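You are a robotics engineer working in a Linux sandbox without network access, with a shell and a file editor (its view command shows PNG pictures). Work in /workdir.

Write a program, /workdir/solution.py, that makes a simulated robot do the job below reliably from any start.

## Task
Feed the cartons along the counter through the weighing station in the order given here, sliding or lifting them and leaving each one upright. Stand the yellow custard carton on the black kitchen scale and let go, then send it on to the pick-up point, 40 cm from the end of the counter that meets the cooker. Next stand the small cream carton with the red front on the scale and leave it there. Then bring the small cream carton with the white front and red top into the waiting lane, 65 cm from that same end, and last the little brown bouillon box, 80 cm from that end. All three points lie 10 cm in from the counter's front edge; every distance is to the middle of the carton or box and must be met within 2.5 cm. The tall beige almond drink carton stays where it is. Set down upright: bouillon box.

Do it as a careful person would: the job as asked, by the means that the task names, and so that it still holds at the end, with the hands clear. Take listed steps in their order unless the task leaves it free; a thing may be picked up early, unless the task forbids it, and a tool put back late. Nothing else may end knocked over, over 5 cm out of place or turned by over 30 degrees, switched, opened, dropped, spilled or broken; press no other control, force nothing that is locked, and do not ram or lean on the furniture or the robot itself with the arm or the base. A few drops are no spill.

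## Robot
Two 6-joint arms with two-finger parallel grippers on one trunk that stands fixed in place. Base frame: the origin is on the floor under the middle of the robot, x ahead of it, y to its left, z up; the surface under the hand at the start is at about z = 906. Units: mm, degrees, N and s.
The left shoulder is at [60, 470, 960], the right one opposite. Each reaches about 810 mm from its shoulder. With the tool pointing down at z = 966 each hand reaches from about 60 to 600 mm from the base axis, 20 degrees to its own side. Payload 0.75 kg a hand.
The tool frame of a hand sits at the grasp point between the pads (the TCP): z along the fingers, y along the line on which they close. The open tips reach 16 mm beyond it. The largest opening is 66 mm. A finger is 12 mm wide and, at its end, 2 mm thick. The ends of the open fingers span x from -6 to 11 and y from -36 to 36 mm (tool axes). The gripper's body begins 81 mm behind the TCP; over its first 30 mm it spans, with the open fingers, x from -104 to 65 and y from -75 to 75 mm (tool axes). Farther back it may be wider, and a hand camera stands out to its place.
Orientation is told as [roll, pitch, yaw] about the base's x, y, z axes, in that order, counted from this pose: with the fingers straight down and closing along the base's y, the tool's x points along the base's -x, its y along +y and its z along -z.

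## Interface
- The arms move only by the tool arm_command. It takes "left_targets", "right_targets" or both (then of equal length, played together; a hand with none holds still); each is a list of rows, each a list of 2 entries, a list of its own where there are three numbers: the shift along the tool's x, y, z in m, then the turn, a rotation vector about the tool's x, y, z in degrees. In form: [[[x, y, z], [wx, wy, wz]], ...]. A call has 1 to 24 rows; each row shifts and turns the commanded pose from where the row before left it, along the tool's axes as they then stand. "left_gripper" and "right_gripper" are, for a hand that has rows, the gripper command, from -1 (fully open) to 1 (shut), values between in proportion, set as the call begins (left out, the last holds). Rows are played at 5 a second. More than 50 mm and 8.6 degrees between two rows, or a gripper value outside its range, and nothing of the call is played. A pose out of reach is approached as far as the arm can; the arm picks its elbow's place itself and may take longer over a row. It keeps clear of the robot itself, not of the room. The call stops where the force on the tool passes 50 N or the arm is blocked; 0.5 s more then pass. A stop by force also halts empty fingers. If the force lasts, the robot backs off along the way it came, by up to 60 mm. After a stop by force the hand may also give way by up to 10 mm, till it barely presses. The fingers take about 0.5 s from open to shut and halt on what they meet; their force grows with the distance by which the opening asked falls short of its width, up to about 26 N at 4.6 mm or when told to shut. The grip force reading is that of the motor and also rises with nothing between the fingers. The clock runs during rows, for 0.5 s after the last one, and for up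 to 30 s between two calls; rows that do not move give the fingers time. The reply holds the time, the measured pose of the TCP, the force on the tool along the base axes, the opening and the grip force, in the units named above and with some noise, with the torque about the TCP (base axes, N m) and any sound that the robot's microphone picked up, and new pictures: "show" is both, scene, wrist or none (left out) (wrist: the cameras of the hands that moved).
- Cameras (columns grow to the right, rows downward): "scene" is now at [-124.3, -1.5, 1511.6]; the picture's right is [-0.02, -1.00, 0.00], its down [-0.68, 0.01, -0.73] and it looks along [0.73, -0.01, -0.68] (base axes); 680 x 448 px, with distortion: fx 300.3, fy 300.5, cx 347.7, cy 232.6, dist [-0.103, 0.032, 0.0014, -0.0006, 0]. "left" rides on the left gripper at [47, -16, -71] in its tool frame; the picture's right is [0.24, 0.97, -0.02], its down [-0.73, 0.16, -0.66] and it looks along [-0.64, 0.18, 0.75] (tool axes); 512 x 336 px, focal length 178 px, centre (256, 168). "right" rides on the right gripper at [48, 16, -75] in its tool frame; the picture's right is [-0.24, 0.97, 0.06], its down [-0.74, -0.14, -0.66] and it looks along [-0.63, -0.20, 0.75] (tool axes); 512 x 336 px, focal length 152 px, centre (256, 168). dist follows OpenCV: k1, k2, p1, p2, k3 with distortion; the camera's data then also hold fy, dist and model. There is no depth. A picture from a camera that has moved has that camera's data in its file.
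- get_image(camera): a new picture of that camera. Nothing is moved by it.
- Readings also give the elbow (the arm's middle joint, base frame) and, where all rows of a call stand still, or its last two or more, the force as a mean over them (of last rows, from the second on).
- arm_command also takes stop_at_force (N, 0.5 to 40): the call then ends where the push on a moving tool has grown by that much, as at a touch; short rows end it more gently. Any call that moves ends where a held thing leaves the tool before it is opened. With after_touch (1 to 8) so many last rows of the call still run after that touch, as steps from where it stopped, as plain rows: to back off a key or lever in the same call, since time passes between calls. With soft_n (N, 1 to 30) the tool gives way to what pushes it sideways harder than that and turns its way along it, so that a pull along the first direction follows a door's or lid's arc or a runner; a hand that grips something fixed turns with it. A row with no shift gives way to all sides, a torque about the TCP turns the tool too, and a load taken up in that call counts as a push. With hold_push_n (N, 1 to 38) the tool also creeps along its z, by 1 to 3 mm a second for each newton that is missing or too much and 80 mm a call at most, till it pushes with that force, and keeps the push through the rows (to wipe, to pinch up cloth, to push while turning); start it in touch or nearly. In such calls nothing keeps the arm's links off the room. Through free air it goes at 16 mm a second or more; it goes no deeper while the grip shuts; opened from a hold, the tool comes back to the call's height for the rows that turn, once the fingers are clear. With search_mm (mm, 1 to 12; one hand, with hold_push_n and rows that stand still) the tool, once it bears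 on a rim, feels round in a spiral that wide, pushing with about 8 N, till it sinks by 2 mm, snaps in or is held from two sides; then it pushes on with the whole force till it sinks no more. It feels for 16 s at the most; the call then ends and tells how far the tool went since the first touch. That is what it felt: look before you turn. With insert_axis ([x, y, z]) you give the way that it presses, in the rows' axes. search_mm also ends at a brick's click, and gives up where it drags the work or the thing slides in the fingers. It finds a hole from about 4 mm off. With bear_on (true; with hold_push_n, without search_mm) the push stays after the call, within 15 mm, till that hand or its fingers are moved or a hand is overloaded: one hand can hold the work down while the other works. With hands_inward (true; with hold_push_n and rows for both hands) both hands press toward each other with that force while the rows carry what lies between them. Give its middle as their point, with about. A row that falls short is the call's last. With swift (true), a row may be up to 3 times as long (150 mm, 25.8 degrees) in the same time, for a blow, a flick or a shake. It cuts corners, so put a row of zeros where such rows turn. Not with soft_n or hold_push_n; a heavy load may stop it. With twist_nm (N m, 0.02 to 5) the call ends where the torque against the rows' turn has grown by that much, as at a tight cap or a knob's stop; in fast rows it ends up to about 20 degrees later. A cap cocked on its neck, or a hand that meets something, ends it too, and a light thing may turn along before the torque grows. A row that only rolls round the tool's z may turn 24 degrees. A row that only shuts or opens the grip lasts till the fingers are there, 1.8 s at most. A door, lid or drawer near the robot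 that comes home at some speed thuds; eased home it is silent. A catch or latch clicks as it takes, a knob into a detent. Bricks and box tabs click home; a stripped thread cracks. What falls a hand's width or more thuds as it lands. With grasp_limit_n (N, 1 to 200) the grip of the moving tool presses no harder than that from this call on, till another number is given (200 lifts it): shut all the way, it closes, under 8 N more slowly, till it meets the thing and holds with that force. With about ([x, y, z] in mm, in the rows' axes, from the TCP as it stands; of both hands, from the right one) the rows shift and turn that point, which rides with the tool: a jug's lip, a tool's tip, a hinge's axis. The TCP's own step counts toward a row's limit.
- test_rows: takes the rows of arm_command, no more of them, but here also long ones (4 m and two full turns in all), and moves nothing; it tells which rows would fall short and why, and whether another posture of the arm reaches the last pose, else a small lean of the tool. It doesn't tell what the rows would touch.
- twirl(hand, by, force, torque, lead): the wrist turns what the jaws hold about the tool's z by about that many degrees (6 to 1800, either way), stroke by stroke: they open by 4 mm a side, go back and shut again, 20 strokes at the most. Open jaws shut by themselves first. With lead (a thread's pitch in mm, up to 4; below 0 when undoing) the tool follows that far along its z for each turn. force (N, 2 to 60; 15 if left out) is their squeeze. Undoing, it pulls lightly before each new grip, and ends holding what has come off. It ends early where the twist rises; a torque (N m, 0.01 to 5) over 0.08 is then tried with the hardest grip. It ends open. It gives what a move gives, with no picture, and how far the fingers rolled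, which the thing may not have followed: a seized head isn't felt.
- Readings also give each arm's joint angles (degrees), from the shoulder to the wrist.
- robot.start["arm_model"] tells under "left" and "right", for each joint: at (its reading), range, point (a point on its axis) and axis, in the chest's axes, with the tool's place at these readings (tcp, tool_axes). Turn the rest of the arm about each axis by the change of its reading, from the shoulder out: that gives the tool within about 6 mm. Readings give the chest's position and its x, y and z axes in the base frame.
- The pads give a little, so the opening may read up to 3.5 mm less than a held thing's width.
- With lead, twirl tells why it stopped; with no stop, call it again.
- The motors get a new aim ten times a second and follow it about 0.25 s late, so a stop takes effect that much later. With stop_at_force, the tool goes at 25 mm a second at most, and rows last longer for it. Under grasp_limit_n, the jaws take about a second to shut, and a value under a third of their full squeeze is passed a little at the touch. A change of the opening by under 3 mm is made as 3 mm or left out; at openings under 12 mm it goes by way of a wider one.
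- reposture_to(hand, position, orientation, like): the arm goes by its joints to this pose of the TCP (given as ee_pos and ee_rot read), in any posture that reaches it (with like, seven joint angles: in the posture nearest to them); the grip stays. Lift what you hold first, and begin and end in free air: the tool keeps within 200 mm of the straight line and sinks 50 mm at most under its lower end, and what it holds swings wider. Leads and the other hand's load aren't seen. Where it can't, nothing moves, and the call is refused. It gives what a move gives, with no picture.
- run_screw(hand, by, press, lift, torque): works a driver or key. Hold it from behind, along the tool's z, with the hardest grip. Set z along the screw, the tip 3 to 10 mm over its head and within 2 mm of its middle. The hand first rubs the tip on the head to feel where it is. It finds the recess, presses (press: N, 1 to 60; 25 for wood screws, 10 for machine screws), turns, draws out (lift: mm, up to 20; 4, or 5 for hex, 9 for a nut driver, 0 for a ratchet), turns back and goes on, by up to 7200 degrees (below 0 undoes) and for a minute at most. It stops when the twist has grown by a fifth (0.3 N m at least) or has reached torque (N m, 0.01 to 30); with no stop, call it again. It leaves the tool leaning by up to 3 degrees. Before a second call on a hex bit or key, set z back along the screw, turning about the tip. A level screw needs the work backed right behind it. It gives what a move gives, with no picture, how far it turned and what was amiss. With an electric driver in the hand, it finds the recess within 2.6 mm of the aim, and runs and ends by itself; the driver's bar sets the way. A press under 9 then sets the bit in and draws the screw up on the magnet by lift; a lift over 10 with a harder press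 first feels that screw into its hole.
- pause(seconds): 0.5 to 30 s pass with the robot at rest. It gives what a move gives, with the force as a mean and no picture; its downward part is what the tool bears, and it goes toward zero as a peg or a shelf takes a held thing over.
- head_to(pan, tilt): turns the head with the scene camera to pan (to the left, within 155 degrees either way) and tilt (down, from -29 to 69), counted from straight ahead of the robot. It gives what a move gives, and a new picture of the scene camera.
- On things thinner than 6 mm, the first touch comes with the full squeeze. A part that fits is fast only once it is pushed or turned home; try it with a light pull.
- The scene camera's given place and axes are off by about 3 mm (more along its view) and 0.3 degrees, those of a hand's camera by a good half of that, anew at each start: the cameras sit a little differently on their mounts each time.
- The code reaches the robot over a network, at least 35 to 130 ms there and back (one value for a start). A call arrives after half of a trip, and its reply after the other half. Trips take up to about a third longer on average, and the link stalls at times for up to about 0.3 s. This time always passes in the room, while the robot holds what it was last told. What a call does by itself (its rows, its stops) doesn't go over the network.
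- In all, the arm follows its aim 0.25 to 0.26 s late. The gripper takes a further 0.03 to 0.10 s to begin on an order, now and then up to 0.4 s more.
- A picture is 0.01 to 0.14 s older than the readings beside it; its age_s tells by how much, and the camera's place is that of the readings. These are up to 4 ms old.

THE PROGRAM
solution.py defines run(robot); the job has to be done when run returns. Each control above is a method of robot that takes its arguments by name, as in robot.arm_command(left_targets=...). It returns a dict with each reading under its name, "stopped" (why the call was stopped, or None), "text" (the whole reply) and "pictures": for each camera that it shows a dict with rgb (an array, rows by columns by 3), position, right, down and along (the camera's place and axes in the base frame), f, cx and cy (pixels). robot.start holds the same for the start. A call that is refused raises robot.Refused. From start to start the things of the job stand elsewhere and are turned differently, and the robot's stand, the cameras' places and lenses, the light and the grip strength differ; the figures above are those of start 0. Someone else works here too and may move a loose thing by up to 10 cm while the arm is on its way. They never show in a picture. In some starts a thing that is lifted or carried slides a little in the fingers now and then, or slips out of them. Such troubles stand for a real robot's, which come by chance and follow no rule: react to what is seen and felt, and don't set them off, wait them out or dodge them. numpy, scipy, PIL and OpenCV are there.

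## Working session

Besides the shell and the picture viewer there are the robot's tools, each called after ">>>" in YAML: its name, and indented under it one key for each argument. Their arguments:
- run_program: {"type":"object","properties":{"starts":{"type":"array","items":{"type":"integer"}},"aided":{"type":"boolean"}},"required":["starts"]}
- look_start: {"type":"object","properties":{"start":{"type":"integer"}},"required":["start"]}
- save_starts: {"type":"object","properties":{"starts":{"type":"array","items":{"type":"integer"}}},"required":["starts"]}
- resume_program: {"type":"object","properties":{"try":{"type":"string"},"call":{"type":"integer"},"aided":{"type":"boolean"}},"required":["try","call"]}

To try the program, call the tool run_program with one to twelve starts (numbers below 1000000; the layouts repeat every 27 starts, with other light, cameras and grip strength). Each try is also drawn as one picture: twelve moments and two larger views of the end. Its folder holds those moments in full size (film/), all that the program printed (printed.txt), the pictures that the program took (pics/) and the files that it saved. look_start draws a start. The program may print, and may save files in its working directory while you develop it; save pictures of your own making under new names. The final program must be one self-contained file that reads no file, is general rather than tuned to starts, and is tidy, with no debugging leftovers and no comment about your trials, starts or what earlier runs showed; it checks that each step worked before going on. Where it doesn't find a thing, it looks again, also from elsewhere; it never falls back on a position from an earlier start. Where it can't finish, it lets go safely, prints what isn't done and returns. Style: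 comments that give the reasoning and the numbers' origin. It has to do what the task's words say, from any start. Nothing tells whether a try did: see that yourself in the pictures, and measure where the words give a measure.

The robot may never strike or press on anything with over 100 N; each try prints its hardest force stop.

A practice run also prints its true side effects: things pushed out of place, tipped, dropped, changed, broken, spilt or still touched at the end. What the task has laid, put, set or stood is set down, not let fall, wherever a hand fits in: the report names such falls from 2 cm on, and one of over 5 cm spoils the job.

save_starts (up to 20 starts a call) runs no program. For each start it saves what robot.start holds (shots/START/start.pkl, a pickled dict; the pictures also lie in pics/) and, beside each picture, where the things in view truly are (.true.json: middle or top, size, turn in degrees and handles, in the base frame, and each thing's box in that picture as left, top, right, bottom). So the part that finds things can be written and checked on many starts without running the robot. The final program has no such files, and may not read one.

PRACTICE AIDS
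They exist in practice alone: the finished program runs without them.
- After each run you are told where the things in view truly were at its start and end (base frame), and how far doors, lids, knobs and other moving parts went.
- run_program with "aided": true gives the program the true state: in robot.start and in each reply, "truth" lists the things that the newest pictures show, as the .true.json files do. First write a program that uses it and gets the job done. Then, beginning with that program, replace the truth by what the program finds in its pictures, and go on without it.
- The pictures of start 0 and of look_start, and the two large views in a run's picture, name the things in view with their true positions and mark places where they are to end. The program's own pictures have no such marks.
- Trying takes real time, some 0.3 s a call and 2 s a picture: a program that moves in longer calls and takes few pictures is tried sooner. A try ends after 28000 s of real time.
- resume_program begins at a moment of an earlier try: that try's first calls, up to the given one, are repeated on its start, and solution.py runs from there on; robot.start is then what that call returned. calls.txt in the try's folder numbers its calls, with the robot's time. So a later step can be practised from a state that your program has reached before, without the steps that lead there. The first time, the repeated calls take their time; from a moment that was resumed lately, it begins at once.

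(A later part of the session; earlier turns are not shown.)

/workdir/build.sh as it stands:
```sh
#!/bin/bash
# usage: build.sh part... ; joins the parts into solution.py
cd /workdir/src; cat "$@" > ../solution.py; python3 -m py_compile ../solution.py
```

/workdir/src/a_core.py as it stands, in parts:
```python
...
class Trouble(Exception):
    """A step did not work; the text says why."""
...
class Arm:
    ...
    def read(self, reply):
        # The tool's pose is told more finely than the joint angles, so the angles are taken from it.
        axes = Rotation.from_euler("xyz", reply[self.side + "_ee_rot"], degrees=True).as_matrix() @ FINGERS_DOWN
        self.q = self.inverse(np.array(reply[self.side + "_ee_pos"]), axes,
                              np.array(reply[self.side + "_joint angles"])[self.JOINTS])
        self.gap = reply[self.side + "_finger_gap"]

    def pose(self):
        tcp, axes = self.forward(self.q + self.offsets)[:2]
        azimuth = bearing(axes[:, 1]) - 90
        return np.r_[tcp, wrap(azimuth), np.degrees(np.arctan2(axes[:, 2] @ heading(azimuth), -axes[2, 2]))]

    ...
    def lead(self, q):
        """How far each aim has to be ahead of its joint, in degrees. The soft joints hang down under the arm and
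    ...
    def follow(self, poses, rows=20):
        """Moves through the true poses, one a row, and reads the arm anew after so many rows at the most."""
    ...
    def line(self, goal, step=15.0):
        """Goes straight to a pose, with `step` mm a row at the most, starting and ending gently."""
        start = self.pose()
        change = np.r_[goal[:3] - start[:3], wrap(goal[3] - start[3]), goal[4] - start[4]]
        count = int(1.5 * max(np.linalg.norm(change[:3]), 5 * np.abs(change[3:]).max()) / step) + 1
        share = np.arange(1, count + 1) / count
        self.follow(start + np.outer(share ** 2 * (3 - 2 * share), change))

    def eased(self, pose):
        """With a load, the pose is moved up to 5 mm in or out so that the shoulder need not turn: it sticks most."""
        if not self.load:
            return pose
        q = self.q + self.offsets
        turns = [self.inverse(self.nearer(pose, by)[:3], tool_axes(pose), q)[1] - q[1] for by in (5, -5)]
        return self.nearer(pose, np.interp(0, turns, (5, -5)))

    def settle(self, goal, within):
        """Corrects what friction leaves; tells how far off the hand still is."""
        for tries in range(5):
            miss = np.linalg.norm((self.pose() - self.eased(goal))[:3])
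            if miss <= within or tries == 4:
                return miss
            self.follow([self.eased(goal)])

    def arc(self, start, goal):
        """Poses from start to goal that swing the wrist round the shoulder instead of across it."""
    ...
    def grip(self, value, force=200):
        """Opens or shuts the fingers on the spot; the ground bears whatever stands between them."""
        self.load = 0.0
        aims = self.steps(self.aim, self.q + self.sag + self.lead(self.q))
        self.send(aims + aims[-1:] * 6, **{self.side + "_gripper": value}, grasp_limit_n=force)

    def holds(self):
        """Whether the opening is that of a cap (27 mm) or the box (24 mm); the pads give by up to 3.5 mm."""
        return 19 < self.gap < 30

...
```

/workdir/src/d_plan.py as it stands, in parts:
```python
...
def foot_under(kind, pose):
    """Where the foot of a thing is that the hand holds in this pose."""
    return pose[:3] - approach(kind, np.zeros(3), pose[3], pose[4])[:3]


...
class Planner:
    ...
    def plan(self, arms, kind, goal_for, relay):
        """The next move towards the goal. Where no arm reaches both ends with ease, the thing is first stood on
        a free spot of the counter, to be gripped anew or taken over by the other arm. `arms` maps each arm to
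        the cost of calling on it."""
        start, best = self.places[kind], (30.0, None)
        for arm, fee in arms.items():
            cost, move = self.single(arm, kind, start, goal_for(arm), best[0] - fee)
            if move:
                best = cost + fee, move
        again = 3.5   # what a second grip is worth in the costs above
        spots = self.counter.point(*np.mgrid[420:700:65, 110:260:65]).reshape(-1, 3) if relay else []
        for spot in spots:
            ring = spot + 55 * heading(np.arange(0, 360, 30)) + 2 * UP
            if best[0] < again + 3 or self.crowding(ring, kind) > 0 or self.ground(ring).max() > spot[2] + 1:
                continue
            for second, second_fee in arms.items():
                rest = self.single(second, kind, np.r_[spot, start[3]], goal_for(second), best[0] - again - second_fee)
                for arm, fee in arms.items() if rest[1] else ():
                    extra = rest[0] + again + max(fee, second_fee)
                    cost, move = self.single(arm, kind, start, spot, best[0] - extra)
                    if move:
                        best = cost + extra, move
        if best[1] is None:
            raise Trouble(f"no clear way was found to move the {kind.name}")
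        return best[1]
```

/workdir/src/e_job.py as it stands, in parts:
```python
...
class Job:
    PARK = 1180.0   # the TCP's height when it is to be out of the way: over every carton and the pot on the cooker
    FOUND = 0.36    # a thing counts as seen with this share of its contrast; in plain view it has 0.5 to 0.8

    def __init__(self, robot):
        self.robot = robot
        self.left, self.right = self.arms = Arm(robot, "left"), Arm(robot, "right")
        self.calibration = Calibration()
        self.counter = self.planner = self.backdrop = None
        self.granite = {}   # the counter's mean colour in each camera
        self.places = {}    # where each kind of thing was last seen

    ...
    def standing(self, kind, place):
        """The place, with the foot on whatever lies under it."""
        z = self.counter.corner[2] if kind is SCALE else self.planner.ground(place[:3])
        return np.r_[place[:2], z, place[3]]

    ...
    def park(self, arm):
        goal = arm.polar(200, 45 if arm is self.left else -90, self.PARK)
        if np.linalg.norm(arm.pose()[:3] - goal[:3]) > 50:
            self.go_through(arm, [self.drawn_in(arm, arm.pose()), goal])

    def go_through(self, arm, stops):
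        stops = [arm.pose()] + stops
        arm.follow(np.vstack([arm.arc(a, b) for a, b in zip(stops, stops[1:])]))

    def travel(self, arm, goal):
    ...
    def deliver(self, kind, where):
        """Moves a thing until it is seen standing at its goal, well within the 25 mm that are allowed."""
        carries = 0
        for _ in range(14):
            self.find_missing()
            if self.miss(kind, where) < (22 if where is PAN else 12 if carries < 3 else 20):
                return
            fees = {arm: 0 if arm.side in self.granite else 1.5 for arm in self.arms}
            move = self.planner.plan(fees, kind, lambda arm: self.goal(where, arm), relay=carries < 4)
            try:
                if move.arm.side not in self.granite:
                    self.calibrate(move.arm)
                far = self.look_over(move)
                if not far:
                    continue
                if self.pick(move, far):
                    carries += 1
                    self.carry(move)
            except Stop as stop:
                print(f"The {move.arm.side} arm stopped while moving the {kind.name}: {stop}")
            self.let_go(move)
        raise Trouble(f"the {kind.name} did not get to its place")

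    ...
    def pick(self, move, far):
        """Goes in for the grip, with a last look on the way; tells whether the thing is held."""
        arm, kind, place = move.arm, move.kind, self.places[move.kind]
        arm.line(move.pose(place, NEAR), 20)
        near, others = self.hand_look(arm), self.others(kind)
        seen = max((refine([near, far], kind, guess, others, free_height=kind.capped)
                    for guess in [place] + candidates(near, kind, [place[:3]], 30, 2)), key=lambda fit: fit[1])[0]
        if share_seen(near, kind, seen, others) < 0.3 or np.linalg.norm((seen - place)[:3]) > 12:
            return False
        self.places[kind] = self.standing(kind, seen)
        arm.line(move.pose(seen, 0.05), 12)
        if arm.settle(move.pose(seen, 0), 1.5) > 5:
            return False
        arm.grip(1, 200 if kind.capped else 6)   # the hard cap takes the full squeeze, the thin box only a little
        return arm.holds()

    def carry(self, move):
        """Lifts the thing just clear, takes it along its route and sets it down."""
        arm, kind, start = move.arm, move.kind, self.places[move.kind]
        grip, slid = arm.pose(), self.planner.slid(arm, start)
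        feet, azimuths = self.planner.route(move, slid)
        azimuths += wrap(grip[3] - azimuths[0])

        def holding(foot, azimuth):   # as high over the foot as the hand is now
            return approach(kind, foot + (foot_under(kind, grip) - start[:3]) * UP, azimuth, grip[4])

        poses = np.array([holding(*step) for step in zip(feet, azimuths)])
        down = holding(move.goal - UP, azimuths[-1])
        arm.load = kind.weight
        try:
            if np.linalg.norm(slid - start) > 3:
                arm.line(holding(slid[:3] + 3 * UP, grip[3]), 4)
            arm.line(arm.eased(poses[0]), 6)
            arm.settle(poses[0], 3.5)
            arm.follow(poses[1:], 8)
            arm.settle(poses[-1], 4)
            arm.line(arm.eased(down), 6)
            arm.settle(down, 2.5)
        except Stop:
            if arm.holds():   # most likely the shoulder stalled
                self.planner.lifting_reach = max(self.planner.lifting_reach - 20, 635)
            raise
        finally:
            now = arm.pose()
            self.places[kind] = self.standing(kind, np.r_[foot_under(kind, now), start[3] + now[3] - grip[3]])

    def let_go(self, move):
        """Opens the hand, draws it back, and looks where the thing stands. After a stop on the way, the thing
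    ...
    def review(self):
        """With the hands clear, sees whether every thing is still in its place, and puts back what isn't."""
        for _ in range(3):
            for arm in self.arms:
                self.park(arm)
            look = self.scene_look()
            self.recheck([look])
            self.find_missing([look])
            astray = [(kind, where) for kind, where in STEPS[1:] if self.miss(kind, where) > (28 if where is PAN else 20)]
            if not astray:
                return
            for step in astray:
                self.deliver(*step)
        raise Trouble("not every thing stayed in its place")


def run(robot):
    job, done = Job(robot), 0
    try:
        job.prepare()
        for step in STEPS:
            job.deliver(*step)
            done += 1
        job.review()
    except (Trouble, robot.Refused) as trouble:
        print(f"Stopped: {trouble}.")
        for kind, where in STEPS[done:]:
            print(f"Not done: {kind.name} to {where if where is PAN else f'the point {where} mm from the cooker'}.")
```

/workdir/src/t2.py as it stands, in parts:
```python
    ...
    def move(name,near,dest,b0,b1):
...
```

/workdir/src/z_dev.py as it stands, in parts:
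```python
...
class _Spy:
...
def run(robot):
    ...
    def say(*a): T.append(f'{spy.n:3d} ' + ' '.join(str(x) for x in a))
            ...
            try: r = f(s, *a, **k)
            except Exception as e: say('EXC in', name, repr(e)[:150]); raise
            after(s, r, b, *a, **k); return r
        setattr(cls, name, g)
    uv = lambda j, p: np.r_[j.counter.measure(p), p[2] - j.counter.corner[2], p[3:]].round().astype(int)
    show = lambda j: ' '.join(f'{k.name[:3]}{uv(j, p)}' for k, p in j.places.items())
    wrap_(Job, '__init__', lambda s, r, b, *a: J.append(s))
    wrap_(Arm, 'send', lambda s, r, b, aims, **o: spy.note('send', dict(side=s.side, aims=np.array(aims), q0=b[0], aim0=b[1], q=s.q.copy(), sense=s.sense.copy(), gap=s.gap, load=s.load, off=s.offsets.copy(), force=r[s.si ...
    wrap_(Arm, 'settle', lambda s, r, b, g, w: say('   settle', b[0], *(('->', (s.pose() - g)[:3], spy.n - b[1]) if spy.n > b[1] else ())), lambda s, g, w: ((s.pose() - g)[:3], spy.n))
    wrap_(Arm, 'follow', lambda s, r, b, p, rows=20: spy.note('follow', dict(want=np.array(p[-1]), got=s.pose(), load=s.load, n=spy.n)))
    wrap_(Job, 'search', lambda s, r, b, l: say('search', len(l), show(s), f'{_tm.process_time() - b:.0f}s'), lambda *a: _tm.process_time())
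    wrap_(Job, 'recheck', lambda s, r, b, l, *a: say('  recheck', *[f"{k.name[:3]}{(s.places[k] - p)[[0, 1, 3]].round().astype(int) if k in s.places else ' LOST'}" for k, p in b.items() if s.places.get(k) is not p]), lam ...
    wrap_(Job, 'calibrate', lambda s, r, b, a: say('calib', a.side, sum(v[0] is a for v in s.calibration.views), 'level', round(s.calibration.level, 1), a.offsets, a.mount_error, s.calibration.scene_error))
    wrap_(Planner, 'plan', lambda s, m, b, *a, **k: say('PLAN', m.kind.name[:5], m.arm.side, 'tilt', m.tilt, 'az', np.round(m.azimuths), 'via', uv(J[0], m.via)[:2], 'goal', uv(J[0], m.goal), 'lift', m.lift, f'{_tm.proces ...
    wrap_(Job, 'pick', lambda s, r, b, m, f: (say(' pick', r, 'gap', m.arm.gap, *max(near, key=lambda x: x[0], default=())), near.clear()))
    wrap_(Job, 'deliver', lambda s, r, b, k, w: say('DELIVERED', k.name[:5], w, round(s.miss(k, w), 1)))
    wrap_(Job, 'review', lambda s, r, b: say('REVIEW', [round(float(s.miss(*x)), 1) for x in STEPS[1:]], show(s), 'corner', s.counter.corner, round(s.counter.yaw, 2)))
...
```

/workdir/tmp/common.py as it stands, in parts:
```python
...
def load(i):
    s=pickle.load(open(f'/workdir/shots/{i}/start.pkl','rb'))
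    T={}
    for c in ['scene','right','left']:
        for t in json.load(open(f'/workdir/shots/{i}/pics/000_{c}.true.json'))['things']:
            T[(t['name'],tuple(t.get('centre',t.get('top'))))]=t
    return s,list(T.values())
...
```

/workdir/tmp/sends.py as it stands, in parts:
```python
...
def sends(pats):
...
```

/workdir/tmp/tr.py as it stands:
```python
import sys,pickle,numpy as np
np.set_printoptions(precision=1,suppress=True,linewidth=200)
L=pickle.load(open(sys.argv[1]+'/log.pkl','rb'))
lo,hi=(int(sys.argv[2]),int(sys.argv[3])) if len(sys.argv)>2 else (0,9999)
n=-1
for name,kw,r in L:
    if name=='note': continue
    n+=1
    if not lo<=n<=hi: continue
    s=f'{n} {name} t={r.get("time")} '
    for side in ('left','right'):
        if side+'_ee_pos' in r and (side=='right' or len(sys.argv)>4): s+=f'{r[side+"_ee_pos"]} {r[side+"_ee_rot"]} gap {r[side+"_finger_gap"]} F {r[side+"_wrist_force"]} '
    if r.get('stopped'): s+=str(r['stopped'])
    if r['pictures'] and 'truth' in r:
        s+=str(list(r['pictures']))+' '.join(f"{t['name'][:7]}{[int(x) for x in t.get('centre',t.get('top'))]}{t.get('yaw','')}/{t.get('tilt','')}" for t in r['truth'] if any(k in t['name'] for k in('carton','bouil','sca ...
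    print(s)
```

```bash
cd /workdir && python3 tmp/tr.py runs/019_start2 128 138 x | cut -c1-330 | sed 's/\[-*[0-9.]*, -[0-9.]*, 11[0-9.]*\] \[[^]]*\] gap [0-9.]* F \[[^]]*\]//' ; python3 tmp/tr.py runs/019_start2 163 174 | cut -c1-260
```

```text
128 arm_command t=351.4 [577.0, -18.2, 1083.0] [-0.5, -69.7, -26.3] gap 26.0 F [-12.4, 14.2, -4.2]  
129 arm_command t=353.4 [633.2, 37.4, 1077.2] [-2.0, -68.6, -27.4] gap 26.0 F [-17.2, 15.4, -5.5]  
130 arm_command t=355.2 [682.4, 82.4, 1077.6] [-1.9, -68.5, -30.0] gap 26.0 F [-22.0, 13.9, -7.9]  
131 arm_command t=356.7 [681.9, 81.5, 1066.3] [-1.8, -68.8, -29.9] gap 26.0 F [4.0, -1.5, 3.3]  
132 arm_command t=357.7 [680.7, 80.3, 1064.5] [-2.5, -68.5, -29.7] gap 26.0 F [-0.3, 0.7, -0.5]  
133 arm_command t=358.7 [680.5, 80.2, 1064.4] [-2.2, -68.4, -30.0] gap 26.0 F [9.3, -5.4, 0.3]  
134 arm_command t=359.6 [680.2, 80.1, 1064.3] [-1.4, -68.7, -30.3] gap 26.0 F [24.4, -15.3, 7.7]  
135 arm_command t=360.6 [679.0, 80.9, 1064.2] [-1.7, -68.4, -30.3] gap 26.0 F [23.5, -16.0, 3.4]  
136 arm_command t=362.6 [679.0, 82.8, 1059.7] [-2.6, -67.6, -29.6] gap 66.0 F [7.0, -4.3, 0.1]  
137 arm_command t=365.1 [598.1, 138.4, 1111.5] [-0.1, -55.4, -30.7] gap 66.0 F [19.5, -10.4, 3.6]  
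138 get_image t=None ['left']custard[410, 114, 980]-134.0/0 light c[677, 86, 998]-77.0/0 light c[646, -339, 980]-125.0/0 bouillo[547, -410, 950]-84.0/0 kitchen[675, 76, 923]-82.0/0 almond [899, -113, 1015]-91.0/0
163 get_image t=None ['scene']custard[410, 114, 980]-134.0/0 kitchen[693, 78, 932]-82.0/ light c[683, 81, 998]-62.0/0 light c[646, -339, 980]-125.0/0 bouillo[547, -410, 950]-84.0/0
164 arm_command t=415.6 [611.8, -346.5, 1069.0] [-0.6, -35.3, 14.0] gap 66.0 F [-18.7, -2.5, -5.8] 
165 get_image t=None ['right']custard[410, 114, 980]-134.0/0 kitchen[693, 78, 932]-82.0/ light c[683, 81, 998]-62.0/0 light c[646, -339, 980]-125.0/0 bouillo[547, -410, 950]-84.0/0
166 arm_command t=417.7 [643.0, -342.4, 1050.7] [-0.1, -39.1, 13.3] gap 66.0 F [-19.6, -3.3, -5.1] 
167 arm_command t=418.6 [648.1, -343.6, 1047.7] [-0.6, -39.5, 13.2] gap 66.0 F [-19.0, -5.7, -4.9] 
168 arm_command t=419.6 [649.5, -340.4, 1048.9] [-0.3, -40.3, 13.4] gap 66.0 F [2.7, -0.3, 2.1] 
169 arm_command t=420.5 [647.4, -340.1, 1045.9] [-0.1, -39.5, 13.4] gap 66.0 F [11.6, 3.3, 3.9] 
170 arm_command t=421.5 [645.6, -342.2, 1044.2] [-0.9, -38.7, 14.0] gap 66.0 F [-3.2, -1.0, -6.7] 
171 arm_command t=423.6 [646.4, -343.2, 1044.5] [-1.0, -39.0, 14.1] gap 58.6 F [9.2, 2.2, 0.5] 
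172 arm_command t=426.0 [646.4, -342.8, 1044.6] [-0.9, -39.0, 14.1] gap 66.0 F [-2.8, -0.4, -1.1] 
173 arm_command t=428.6 [550.7, -365.6, 1109.0] [-0.4, -27.2, 13.1] gap 66.0 F [10.7, 1.6, 0.2] 
174 get_image t=None ['right']custard[410, 114, 980]-134.0/0 kitchen[693, 78, 932]-82.0/ light c[683, 81, 998]-62.0/0 light c[648, -340, 980]-123.0/0 bouillo[547, -410, 950]-84.0/0
```

```bash
cd /workdir && cat tmp/sends.py | head -40; cat > tmp/s2.py <<'E'
import sys,pickle,numpy as np
np.set_printoptions(precision=1,suppress=True,linewidth=220)
L=pickle.load(open(sys.argv[1]+'/log.pkl','rb'))
lo,hi=int(sys.argv[2]),int(sys.argv[3]); side=sys.argv[4]
sh=np.array([60,470 if side=='left' else -470])
n=-1
for name,kw,r in L:
    if name=='note':
        if kw=='send' and lo<=n<=hi: print('     lag',r['aims'][-1]-r['q'],'dq',r['q']-r['q0'],'rows',len(r['aims']))
        continue
    n+=1
    if lo<=n<=hi and side+'_ee_pos' in r:
        p=np.array(r[side+'_ee_pos'])
        print(n,name[:3],p,'reach %.0f'%np.linalg.norm(p[:2]-sh),np.array(r[side+'_ee_rot']),'q',np.array(r[side+'_joint angles'])[[0,1,3,4,5,6]],'F',np.array(r[side+'_wrist_force']),r[side+'_finger_gap'],r[side+'_grasp_force'],(r.get('stopped') or '')[:60])
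E
python3 tmp/s2.py runs/019_start17 59 62 left; python3 tmp/s2.py runs/019_start17 84 91 left;  python3 tmp/s2.py runs/019_start4 40 45 left
```

```text
import sys;sys.path.insert(0,'/workdir/tmp')
from logs import *
m=lib('a_core.py')
def sends(pats):
    out=[]
    for p in pats:
      for d in sorted(glob.glob(f'/workdir/runs/{p}*')):
        L=pickle.load(open(d+'/log.pkl','rb'))
        for c in L[0][2]['pictures'].values(): c['rgb']=np.zeros((2,2,3))
        A={s:m.Arm(Fake(L),s) for s in('left','right')};n=-1
        for name,kw,r in L:
            if name!='note': n+=1;last=r
            elif kw=='send':
                a=A[r['side']];tcp,axes,pl,hg=a.forward(r['q'])
                F=np.array(r['force']);T=np.array(last[r['side']+'_torque'])
                r.update(run=os.path.basename(d),n=n,tcp=tcp,pl=pl,hg=hg,reach=np.hypot(*(tcp-a.shoulder)[:2]),span=np.linalg.norm(pl[4]-pl[1]),
                  tau=np.array([hg[j]@(np.cross((tcp-pl[j])/1000,F)+T) for j in range(6)]),lag=r['aims'][-1]-r['q'],moved=r['q']-r['q0'],arm=a)
                out.append(r)
    return out
def scatter(pts,xr,yr,title='',w=380,h=300):
    im=np.full((h,w,3),255,np.uint8)
    X=lambda x:int(35+(x-xr[0])/(xr[1]-xr[0])*(w-45));Y=lambda y:int(h-20-(y-yr[0])/(yr[1]-yr[0])*(h-40))
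    for x in np.arange(xr[0],xr[1]+1e-6,xr[2]): cv2.line(im,(X(x),Y(yr[0])),(X(x),Y(yr[1])),(220,)*3);cv2.putText(im,f'{x:g}',(X(x)-12,h-5),0,.35,(0,0,0))
    for y in np.arange(yr[0],yr[1]+1e-6,yr[2]): cv2.line(im,(X(xr[0]),Y(y)),(X(xr[1]),Y(y)),(220,)*3);cv2.putText(im,f'{y:g}',(2,Y(y)+3),0,.35,(0,0,0))
    for x,y,c,mk in pts: cv2.drawMarker(im,(X(x),Y(y)),c,mk,6)
    cv2.putText(im,title,(40,14),0,.45,(0,0,0));return im
59 arm [ 437.9  -56.4 1050.2] reach 648 [ -0.4 -64.5 -30.8] q [ 62.7  28.1  73.6 -60.4  32.8  70.9] F [-5.7  6.6  3.5] 24.9 32.6 
     lag [-0.1 -0.1 -0.4  0.  -0.1  0.4] dq [-0.1 -0.  -0.  -0.5 -0.6  0.2] rows 7
60 arm [ 439.   -57.7 1060.8] reach 650 [  0.4 -64.2 -31.5] q [ 62.7  28.1  71.3 -57.2  34.2  66.9] F [-8.6 18.  -8.2] 24.9 32.8 
     lag [-0.1 -1.1 -1.2  0.4  0.1 -0.4] dq [-0.   0.  -2.3  3.3  1.4 -4.2] rows 5
61 arm [ 477.1  -30.4 1051.2] reach 651 [  0.6 -61.8 -32.4] q [ 56.8  27.7  72.3 -48.8  29.7  56.9] F [-2.8  7.4 -2.5] 24.9 32.8 stopped in row 6 (left hand): the force on the tool passed i
62 arm [ 476.   -30.4 1054.6] reach 651 [  0.1 -62.  -32. ] q [ 56.8  27.4  72.3 -48.5  29.7  56.6] F [ 5.8 -7.9 -4. ] 65.7 0.1 
     lag [-0.2 -1.8 -0.1  0.5 -0.2 -0.3] dq [ 0.1 -0.3  0.   0.2  0.  -0.1] rows 7
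84 arm [ 475.   -26.2 1050. ] reach 647 [ -0.6 -64.4 -33. ] q [ 56.2  25.9  77.2 -55.9  24.6  63.8] F [-6.3  8.1  0.5] 24.6 33.1 
     lag [-0.1  0.9 -0.2  0.2 -0.1 -0.7] dq [-0.   0.  -0.2 -1.1 -0.1  1.4] rows 7
85 arm [ 477.2  -29.5 1074.4] reach 651 [  0.7 -63.2 -34.6] q [ 56.1  26.   71.5 -44.9  28.6  51.3] F [ -1.1   1.3 -14.8] 24.6 33.4 
     lag [ 0.  -2.5 -0.7 -0.6 -0.2  0.2] dq [ -0.1   0.1  -5.6  11.    4.  -12.5] rows 10
86 arm [ 478.   -29.3 1080.1] reach 651 [ -0.1 -64.2 -33.6] q [ 56.1  25.7  71.5 -46.2  28.2  52.8] F [ 10.2 -16.9  -7.3] 24.6 33.2 
     lag [ 0.1 -2.7 -0.7 -0.5 -0.3  0.1] dq [ 0.  -0.3 -0.  -1.4 -0.3  1.5] rows 2
87 arm [ 546.1   32.3 1088.1] reach 654 [ -1.2 -64.3 -29.1] q [ 46.3  25.   71.1 -35.9  24.9  40.9] F [-14.3  14.7  -6.8] 24.6 33.0 
     lag [ 0.2  0.2 -0.6 -1.9 -0.5  1.6] dq [ -9.8  -0.7  -0.4  10.2  -3.5 -11.8] rows 8
88 arm [ 621.    87.1 1076.8] reach 679 [ -0.8 -63.6 -25. ] q [ 37.3  30.5  63.7 -25.   24.7  28.4] F [-22.3  16.9 -11.1] 24.6 33.5 
     lag [ 0.2  0.1 -1.  -1.3  0.1  0.9] dq [ -9.    5.5  -7.3  10.9  -0.1 -12.4] rows 8
89 arm [ 620.7   87.2 1067.6] reach 679 [ -0.8 -64.1 -25.1] q [ 37.3  30.6  65.8 -27.6  22.4  31.2] F [ 5.9 -5.8  5.4] 24.6 33.0 
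     lag [ 0.1  0.   0.5 -1.7 -0.4  1.3] dq [-0.  -0.   2.1 -2.5 -2.3  2.6] rows 5
90 arm [ 621.8   87.2 1067.4] reach 680 [ -0.6 -64.7 -25.5] q [ 37.2  30.5  66.2 -28.2  21.5  31.6] F [ 12.9 -12.9   9.3] 24.6 33.2 
     lag [ 0.2 -0.1  0.5 -1.1  0.6  1. ] dq [-0.1  0.   0.4 -0.7 -1.   0.5] rows 2
91 arm [ 620.1   88.6 1067.3] reach 678 [ -0.9 -63.8 -24.7] q [ 37.3  30.4  66.1 -27.7  22.6  31.4] F [ 2.1 -0.7  0.5] 24.6 33.2 
     lag [ 0.2 -0.   0.5 -0.7  0.6  0.5] dq [ 0.1 -0.2 -0.2  0.5  1.4 -0.1] rows 2
40 arm [ 511.6  -80.7 1045. ] reach 712 [-12.2 -69.6 -23.7] q [ 55.6  39.   59.2 -55.2  21.7  64.3] F [-10.2  16.    1. ] 66.0 0.0 
     lag [-0.1  0.7 -0.6 -0.7 -0.2  0.5] dq [-0.2  1.4 -2.   0.2 -0.2 -0.3] rows 2
41 arm [ 511.8  -80.9 1045.1] reach 712 [-12.7 -69.7 -23.2] q [ 55.6  39.   59.1 -55.6  21.7  64.8] F [-10.6  18.    1.3] 26.0 21.1 
     lag [-0.1  0.7 -0.6 -0.3 -0.1 -0. ] dq [-0.   0.  -0.  -0.4 -0.1  0.5] rows 7
42 arm [ 485.   -47.1 1045.1] reach 669 [-12.9 -69.4 -22.9] q [ 55.8  29.5  75.6 -71.7  18.9  82.3] F [ 12.4 -19.2  -7. ] 26.0 21.3 
     lag [ 0.2 -2.5  0.1 -0.3 -0.2 -0.5] dq [  0.4  -9.5  16.3 -16.3  -2.6  17.7] rows 18
43 arm [ 487.7  -51.  1072.9] reach 674 [-11.1 -69.1 -24.7] q [ 55.9  29.3  70.2 -57.1  21.7  66.4] F [  3.   -2.1 -14.1] 26.0 21.1 
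     lag [ 0.2 -2.8 -0.8 -1.4 -0.2  0.8] dq [  0.   -0.2  -5.4  14.7   2.7 -16.1] rows 9
44 arm [ 494.4  -23.3 1045.6] reach 657 [-11.7 -67.3 -21.7] q [ 54.1  27.4  77.7 -66.   20.   77.2] F [-4.4  8.3 -0.8] 26.0 20.9 stopped in row 4 (left hand): the force on the tool passed i
45 arm [ 494.3  -24.7 1047.3] reach 658 [-11.2 -67.7 -22.5] q [ 54.1  27.4  77.6 -66.4  19.7  77.1] F [ 6.2 -8.6 -3.8] 66.0 0.0 
     lag [-0.  -1.8  0.5 -1.  -0.2  1.1] dq [ 0.   0.  -0.2 -0.5 -0.2  0. ] rows 7
```

```bash
cd /workdir && cat > tmp/p3.py <<'E'
from sends import *
np.set_printoptions(precision=2,suppress=True,linewidth=200)
S=sends(['019','018','017'])
S=[s for s in S if 'load' in s]
# per run/arm friction factor: regress lag+hang on sense*friction for joints that moved
for run in sorted({s['run'] for s in S}):
  for side in('right','left'):
    T=[s for s in S if s['run']==run and s['side']==side]
    if len(T)<30: continue
    out=[];off=[];res=[]
    for j in range(6):
        X=[];Y=[]
        for s in T:
            a=s['arm'];a.load=s['load']
            if s['load']>0 or s['o']: continue
            aims=np.vstack([s['aim0'],s['aims']]);d=aims[-1,j]-aims[max(-len(aims),-5),j]
            if abs(s['moved'][j])<0.5 or abs(s['sense'][j])<1 or np.sign(d)!=s['sense'][j] or np.sign(s['moved'][j])!=s['sense'][j]: continue
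            a.sense=np.zeros(6);h=a.lead(s['q'])[j];a.sense=s['sense'];f=a.lead(s['q'])[j]-h
            X.append([f,1]);Y.append(s['lag'][j]-h)
        c=np.linalg.lstsq(np.array(X),np.array(Y),rcond=None)[0];out.append(c[0]);off.append(c[1]);res.append(np.std(np.array(Y)-np.array(X)@c))
    print(run,side,'factor',np.array(out),'off',np.array(off),'res',np.array(res))
# small corrections
print('corrections')
prev={}
R={j:[] for j in range(6)}
for s in S:
    k=(s['run'],s['side']);p=prev.get(k);prev[k]=s
    if p is None or len(s['aims'])!=2 or s['load']>0: continue
    a=s['arm'];a.load=0;a.sense=p['sense'];l0=a.lead(s['q']);a.sense=s['sense'];l1=a.lead(s['q'])
    want=s['aims'][-1]-s['aim0']-(l1-l0)
    for j in range(6): R[j].append((want[j],(l1-l0)[j],s['moved'][j]))
for j in range(6):
    r=np.array(R[j]);sg=np.sign(r[:,0]);r=r*sg[:,None]
    for nm,sel in(('same',r[:,1]<0.02),('rev',r[:,1]>=0.02)):
        x=r[sel];print(j,nm,len(x),'want %.2f extra %.2f moved %.2f sd(err) %.2f'%(*x.mean(0),np.std(x[:,2]-x[:,0])))
E
cd tmp && python3 p3.py
```

```text
Traceback (most recent call last):
  File "/workdir/tmp/p3.py", line 3, in <module>
    S=sends(['019','018','017'])
  File "/workdir/tmp/sends.py", line 8, in sends
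    L=pickle.load(open(d+'/log.pkl','rb'))
                  ~~~~^^^^^^^^^^^^^^^^^^^
FileNotFoundError: [Errno 2] No such file or directory: '/workdir/runs/018_start4/log.pkl'
```

```bash
cd /workdir/tmp && sed -i "s/\['019','018','017'\]/sys.argv[1:]/" p3.py && python3 p3.py 019
```

```text
019_start10 right factor [-0.12  1.05  0.87  1.83  1.23  0.72] off [ 0.2   1.08 -0.24 -0.07 -0.12  0.12] res [0.5  0.37 0.32 0.54 0.3  0.48]
019_start13 right factor [1.5  1.18 1.35 0.35 1.4  0.87] off [ 0.45  0.62  0.13 -0.2  -0.34  0.09] res [0.61 0.22 0.38 0.31 0.31 0.24]
019_start13 left factor [0.46 1.21 1.55 1.81 1.61 2.31] off [-0.06  0.27 -0.07  0.51 -0.39 -0.21] res [0.41 0.22 0.31 0.27 0.27 0.31]
019_start17 right factor [0.29 1.03 0.66 0.67 0.94 0.97] off [ 0.25  0.44 -0.1   0.26  0.   -0.09] res [0.57 0.2  0.37 0.39 0.38 0.33]
019_start17 left factor [-1.08  1.16  1.24  1.06  1.52  1.24] off [ 0.24  0.91 -0.21 -0.17  0.02  0.13] res [0.78 0.47 0.26 0.7  0.28 0.49]
019_start2 right factor [0.08 1.22 1.59 2.9  1.39 1.42] off [ 0.78  0.85  0.14 -0.19 -0.05  0.34] res [0.9  0.49 0.51 0.66 0.38 0.62]
019_start2 left factor [-1.03  1.02  0.42  0.03  1.7   0.49] off [-0.02  1.1  -0.21 -0.49 -0.12 -0.07] res [0.94 0.19 0.48 0.45 0.34 0.48]
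019_start26 right factor [0.82 1.24 1.62 5.72 1.09 5.45] off [ 0.3   0.23  0.36  0.18 -0.43 -0.27] res [0.31 0.28 0.35 0.72 0.38 0.64]
019_start4 right factor [-1.24  1.08  0.58  2.6   0.72  0.71] off [-0.08  0.13  0.34  0.7  -0.29 -0.62] res [0.6  0.28 0.44 0.49 0.23 0.43]
019_start4 left factor [-1.91  1.2   0.46  1.28  1.57 -0.12] off [ 0.65  1.    0.03 -0.35 -0.19  0.44] res [0.86 0.27 0.54 0.54 0.4  0.43]
corrections
0 same 50 want 0.13 extra 0.00 moved 0.14 sd(err) 0.08
0 rev 41 want 0.19 extra 0.07 moved 0.15 sd(err) 0.10
1 same 69 want 0.63 extra 0.00 moved 0.63 sd(err) 0.13
1 rev 22 want 0.21 extra 0.71 moved 0.07 sd(err) 0.11
2 same 52 want 0.55 extra 0.00 moved 0.63 sd(err) 0.23
2 rev 39 want 0.37 extra 0.36 moved 0.35 sd(err) 0.21
3 same 40 want 1.09 extra 0.00 moved 1.03 sd(err) 0.56
3 rev 51 want 0.31 extra 0.18 moved 0.42 sd(err) 0.36
4 same 53 want 0.91 extra 0.00 moved 1.02 sd(err) 0.32
4 rev 38 want 0.33 extra 0.31 moved 0.39 sd(err) 0.30
5 same 44 want 0.92 extra 0.00 moved 0.89 sd(err) 0.54
5 rev 47 want 0.38 extra 0.20 moved 0.61 sd(err) 0.41
```

```bash
cd /workdir && python3 - <<'E'
import re
def sub(f,a,b):
    s=open(f).read(); assert s.count(a)==1,(f,a,s.count(a)); open(f,'w').write(s.replace(a,b))
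sub('src/a_core.py','''    def settle(self, goal, within):
        """Corrects what friction leaves; tells how far off the hand still is."""
        for tries in range(5):
            miss = np.linalg.norm((self.pose() - self.eased(goal))[:3])
            if miss <= within or tries == 4:
                return miss
            self.follow([self.eased(goal)])
''','''    def settle(self, goal, beside, height, tries=4):
        """Corrects what friction leaves, until the hand is within so many mm of the goal; tells whether it is."""
        for left in range(tries, -1, -1):
            miss = (self.pose() - self.eased(goal))[:3]
            there = np.hypot(*miss[:2]) <= beside and abs(miss[2]) <= height
            if there or not left:
                return there
            self.follow([self.eased(goal)])
''')
sub('src/e_job.py','''        if arm.settle(move.pose(seen, 0), 1.5) > 5:
            return False
        arm.grip(1, 200 if kind.capped else 6)   # the hard cap takes the full squeeze, the thin box only a little
        return arm.holds()
''','''        if not arm.settle(move.pose(seen, 0), 2.5, 1.5 if kind.capped else 4, tries=8):   # a cap is 11 mm high
            return False
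        arm.grip(1, self.GENTLE)
        if kind.capped and arm.holds():   # only the hard cap may get the full squeeze
            arm.grip(1)
        return arm.holds()
''')
sub('src/e_job.py','''    FOUND = 0.36 ''','''    GENTLE = 6      # N; enough to hold the 80 g box, and too little to dent card
    FOUND = 0.36 ''')
sub('src/e_job.py','''            arm.line(arm.eased(poses[0]), 6)
            arm.settle(poses[0], 3.5)
            arm.follow(poses[1:], 8)
            arm.settle(poses[-1], 4)
            arm.line(arm.eased(down), 6)
            arm.settle(down, 2.5)
        except Stop:
            if arm.holds():   # most likely the shoulder stalled
                self.planner.lifting_reach = max(self.planner.lifting_reach - 20, 635)
            raise
        finally:
            now = arm.pose()
            self.places[kind] = self.standing(kind, np.r_[foot_under(kind, now), start[3] + now[3] - grip[3]])
''','''            self.take_along(arm, poses)
            arm.line(arm.eased(down), 6)
            arm.settle(down, 8, 3.5, tries=3)   # loosely, so as not to drag or press what already stands
        finally:
            now = arm.pose()
            self.places[kind] = self.standing(kind, np.r_[foot_under(kind, now), start[3] + now[3] - grip[3]])

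    def take_along(self, arm, poses):
        """Raises the load to the first pose and follows the rest. Far out, the joints' friction alone can read as
        50 N and stop the arm. It then goes on in half steps, as the thing may hang over the scale's edge."""
        for tries_left in (3, 2, 1, 0):
            try:
                arm.line(arm.eased(poses[0]), 6)
                arm.settle(poses[0], 5, 3.5)
                arm.follow(poses[1:], 8)
                arm.settle(poses[-1], 3.5, 9)
                return
            except Stop:
                if not (arm.holds() and tries_left):
                    raise
            self.planner.lifting_reach = max(self.planner.lifting_reach - 20, 635)
            poses = poses[np.linalg.norm((poses[:-1] - arm.pose())[:, :2], axis=1).argmin():]
            if tries_left == 3:
                poses = np.insert(poses, range(1, len(poses)), (poses[:-1] + poses[1:]) / 2, 0)
''')
sub('src/e_job.py','''        stops = [arm.pose()] + stops
        arm.follow(np.vstack([arm.arc(a, b) for a, b in zip(stops, stops[1:])]))
''','''        stops = [arm.pose()] + stops
        arm.follow(np.vstack([arm.arc(a, b) for a, b in zip(stops, stops[1:])]))
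''')
sub('src/d_plan.py','np.mgrid[420:700:65, 110:260:65]','np.mgrid[485:700:65, 110:260:65]')
sub('src/e_job.py','''        raise Trouble("not every thing stayed in its place")
''','''        raise Trouble("no longer in its place: " + ", ".join(kind.name for kind, _ in astray))

    def give_up(self):
        """Sets down what is still held and takes the hands out of the way."""
        with suppress(Trouble, self.robot.Refused):
            if self.move and self.move.arm.gap < 60:
                self.let_go(self.move)
        for arm in self.arms:
            with suppress(Trouble, self.robot.Refused):
                self.park(arm)
''')
sub('src/e_job.py','self.counter = self.planner = self.backdrop = None','self.counter = self.planner = self.backdrop = self.move = None')
sub('src/e_job.py','            move = self.planner.plan(fees','            move = self.move = self.planner.plan(fees')
sub('src/e_job.py','''        print(f"Stopped: {trouble}.")
''','''        job.give_up()
        print(f"Stopped: {trouble}.")
''')
sub('src/z_dev.py',"lambda s, r, b, g, w: say('   settle'","lambda s, r, b, g, *w, **k: say('   settle'")
sub('src/z_dev.py',"lambda s, g, w: ((s.pose()","lambda s, g, *w, **k: ((s.pose()")
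E
./build.sh a_core.py b_calib.py c_see.py d_plan.py e_job.py z_dev.py; nproc
```

```text
2
```

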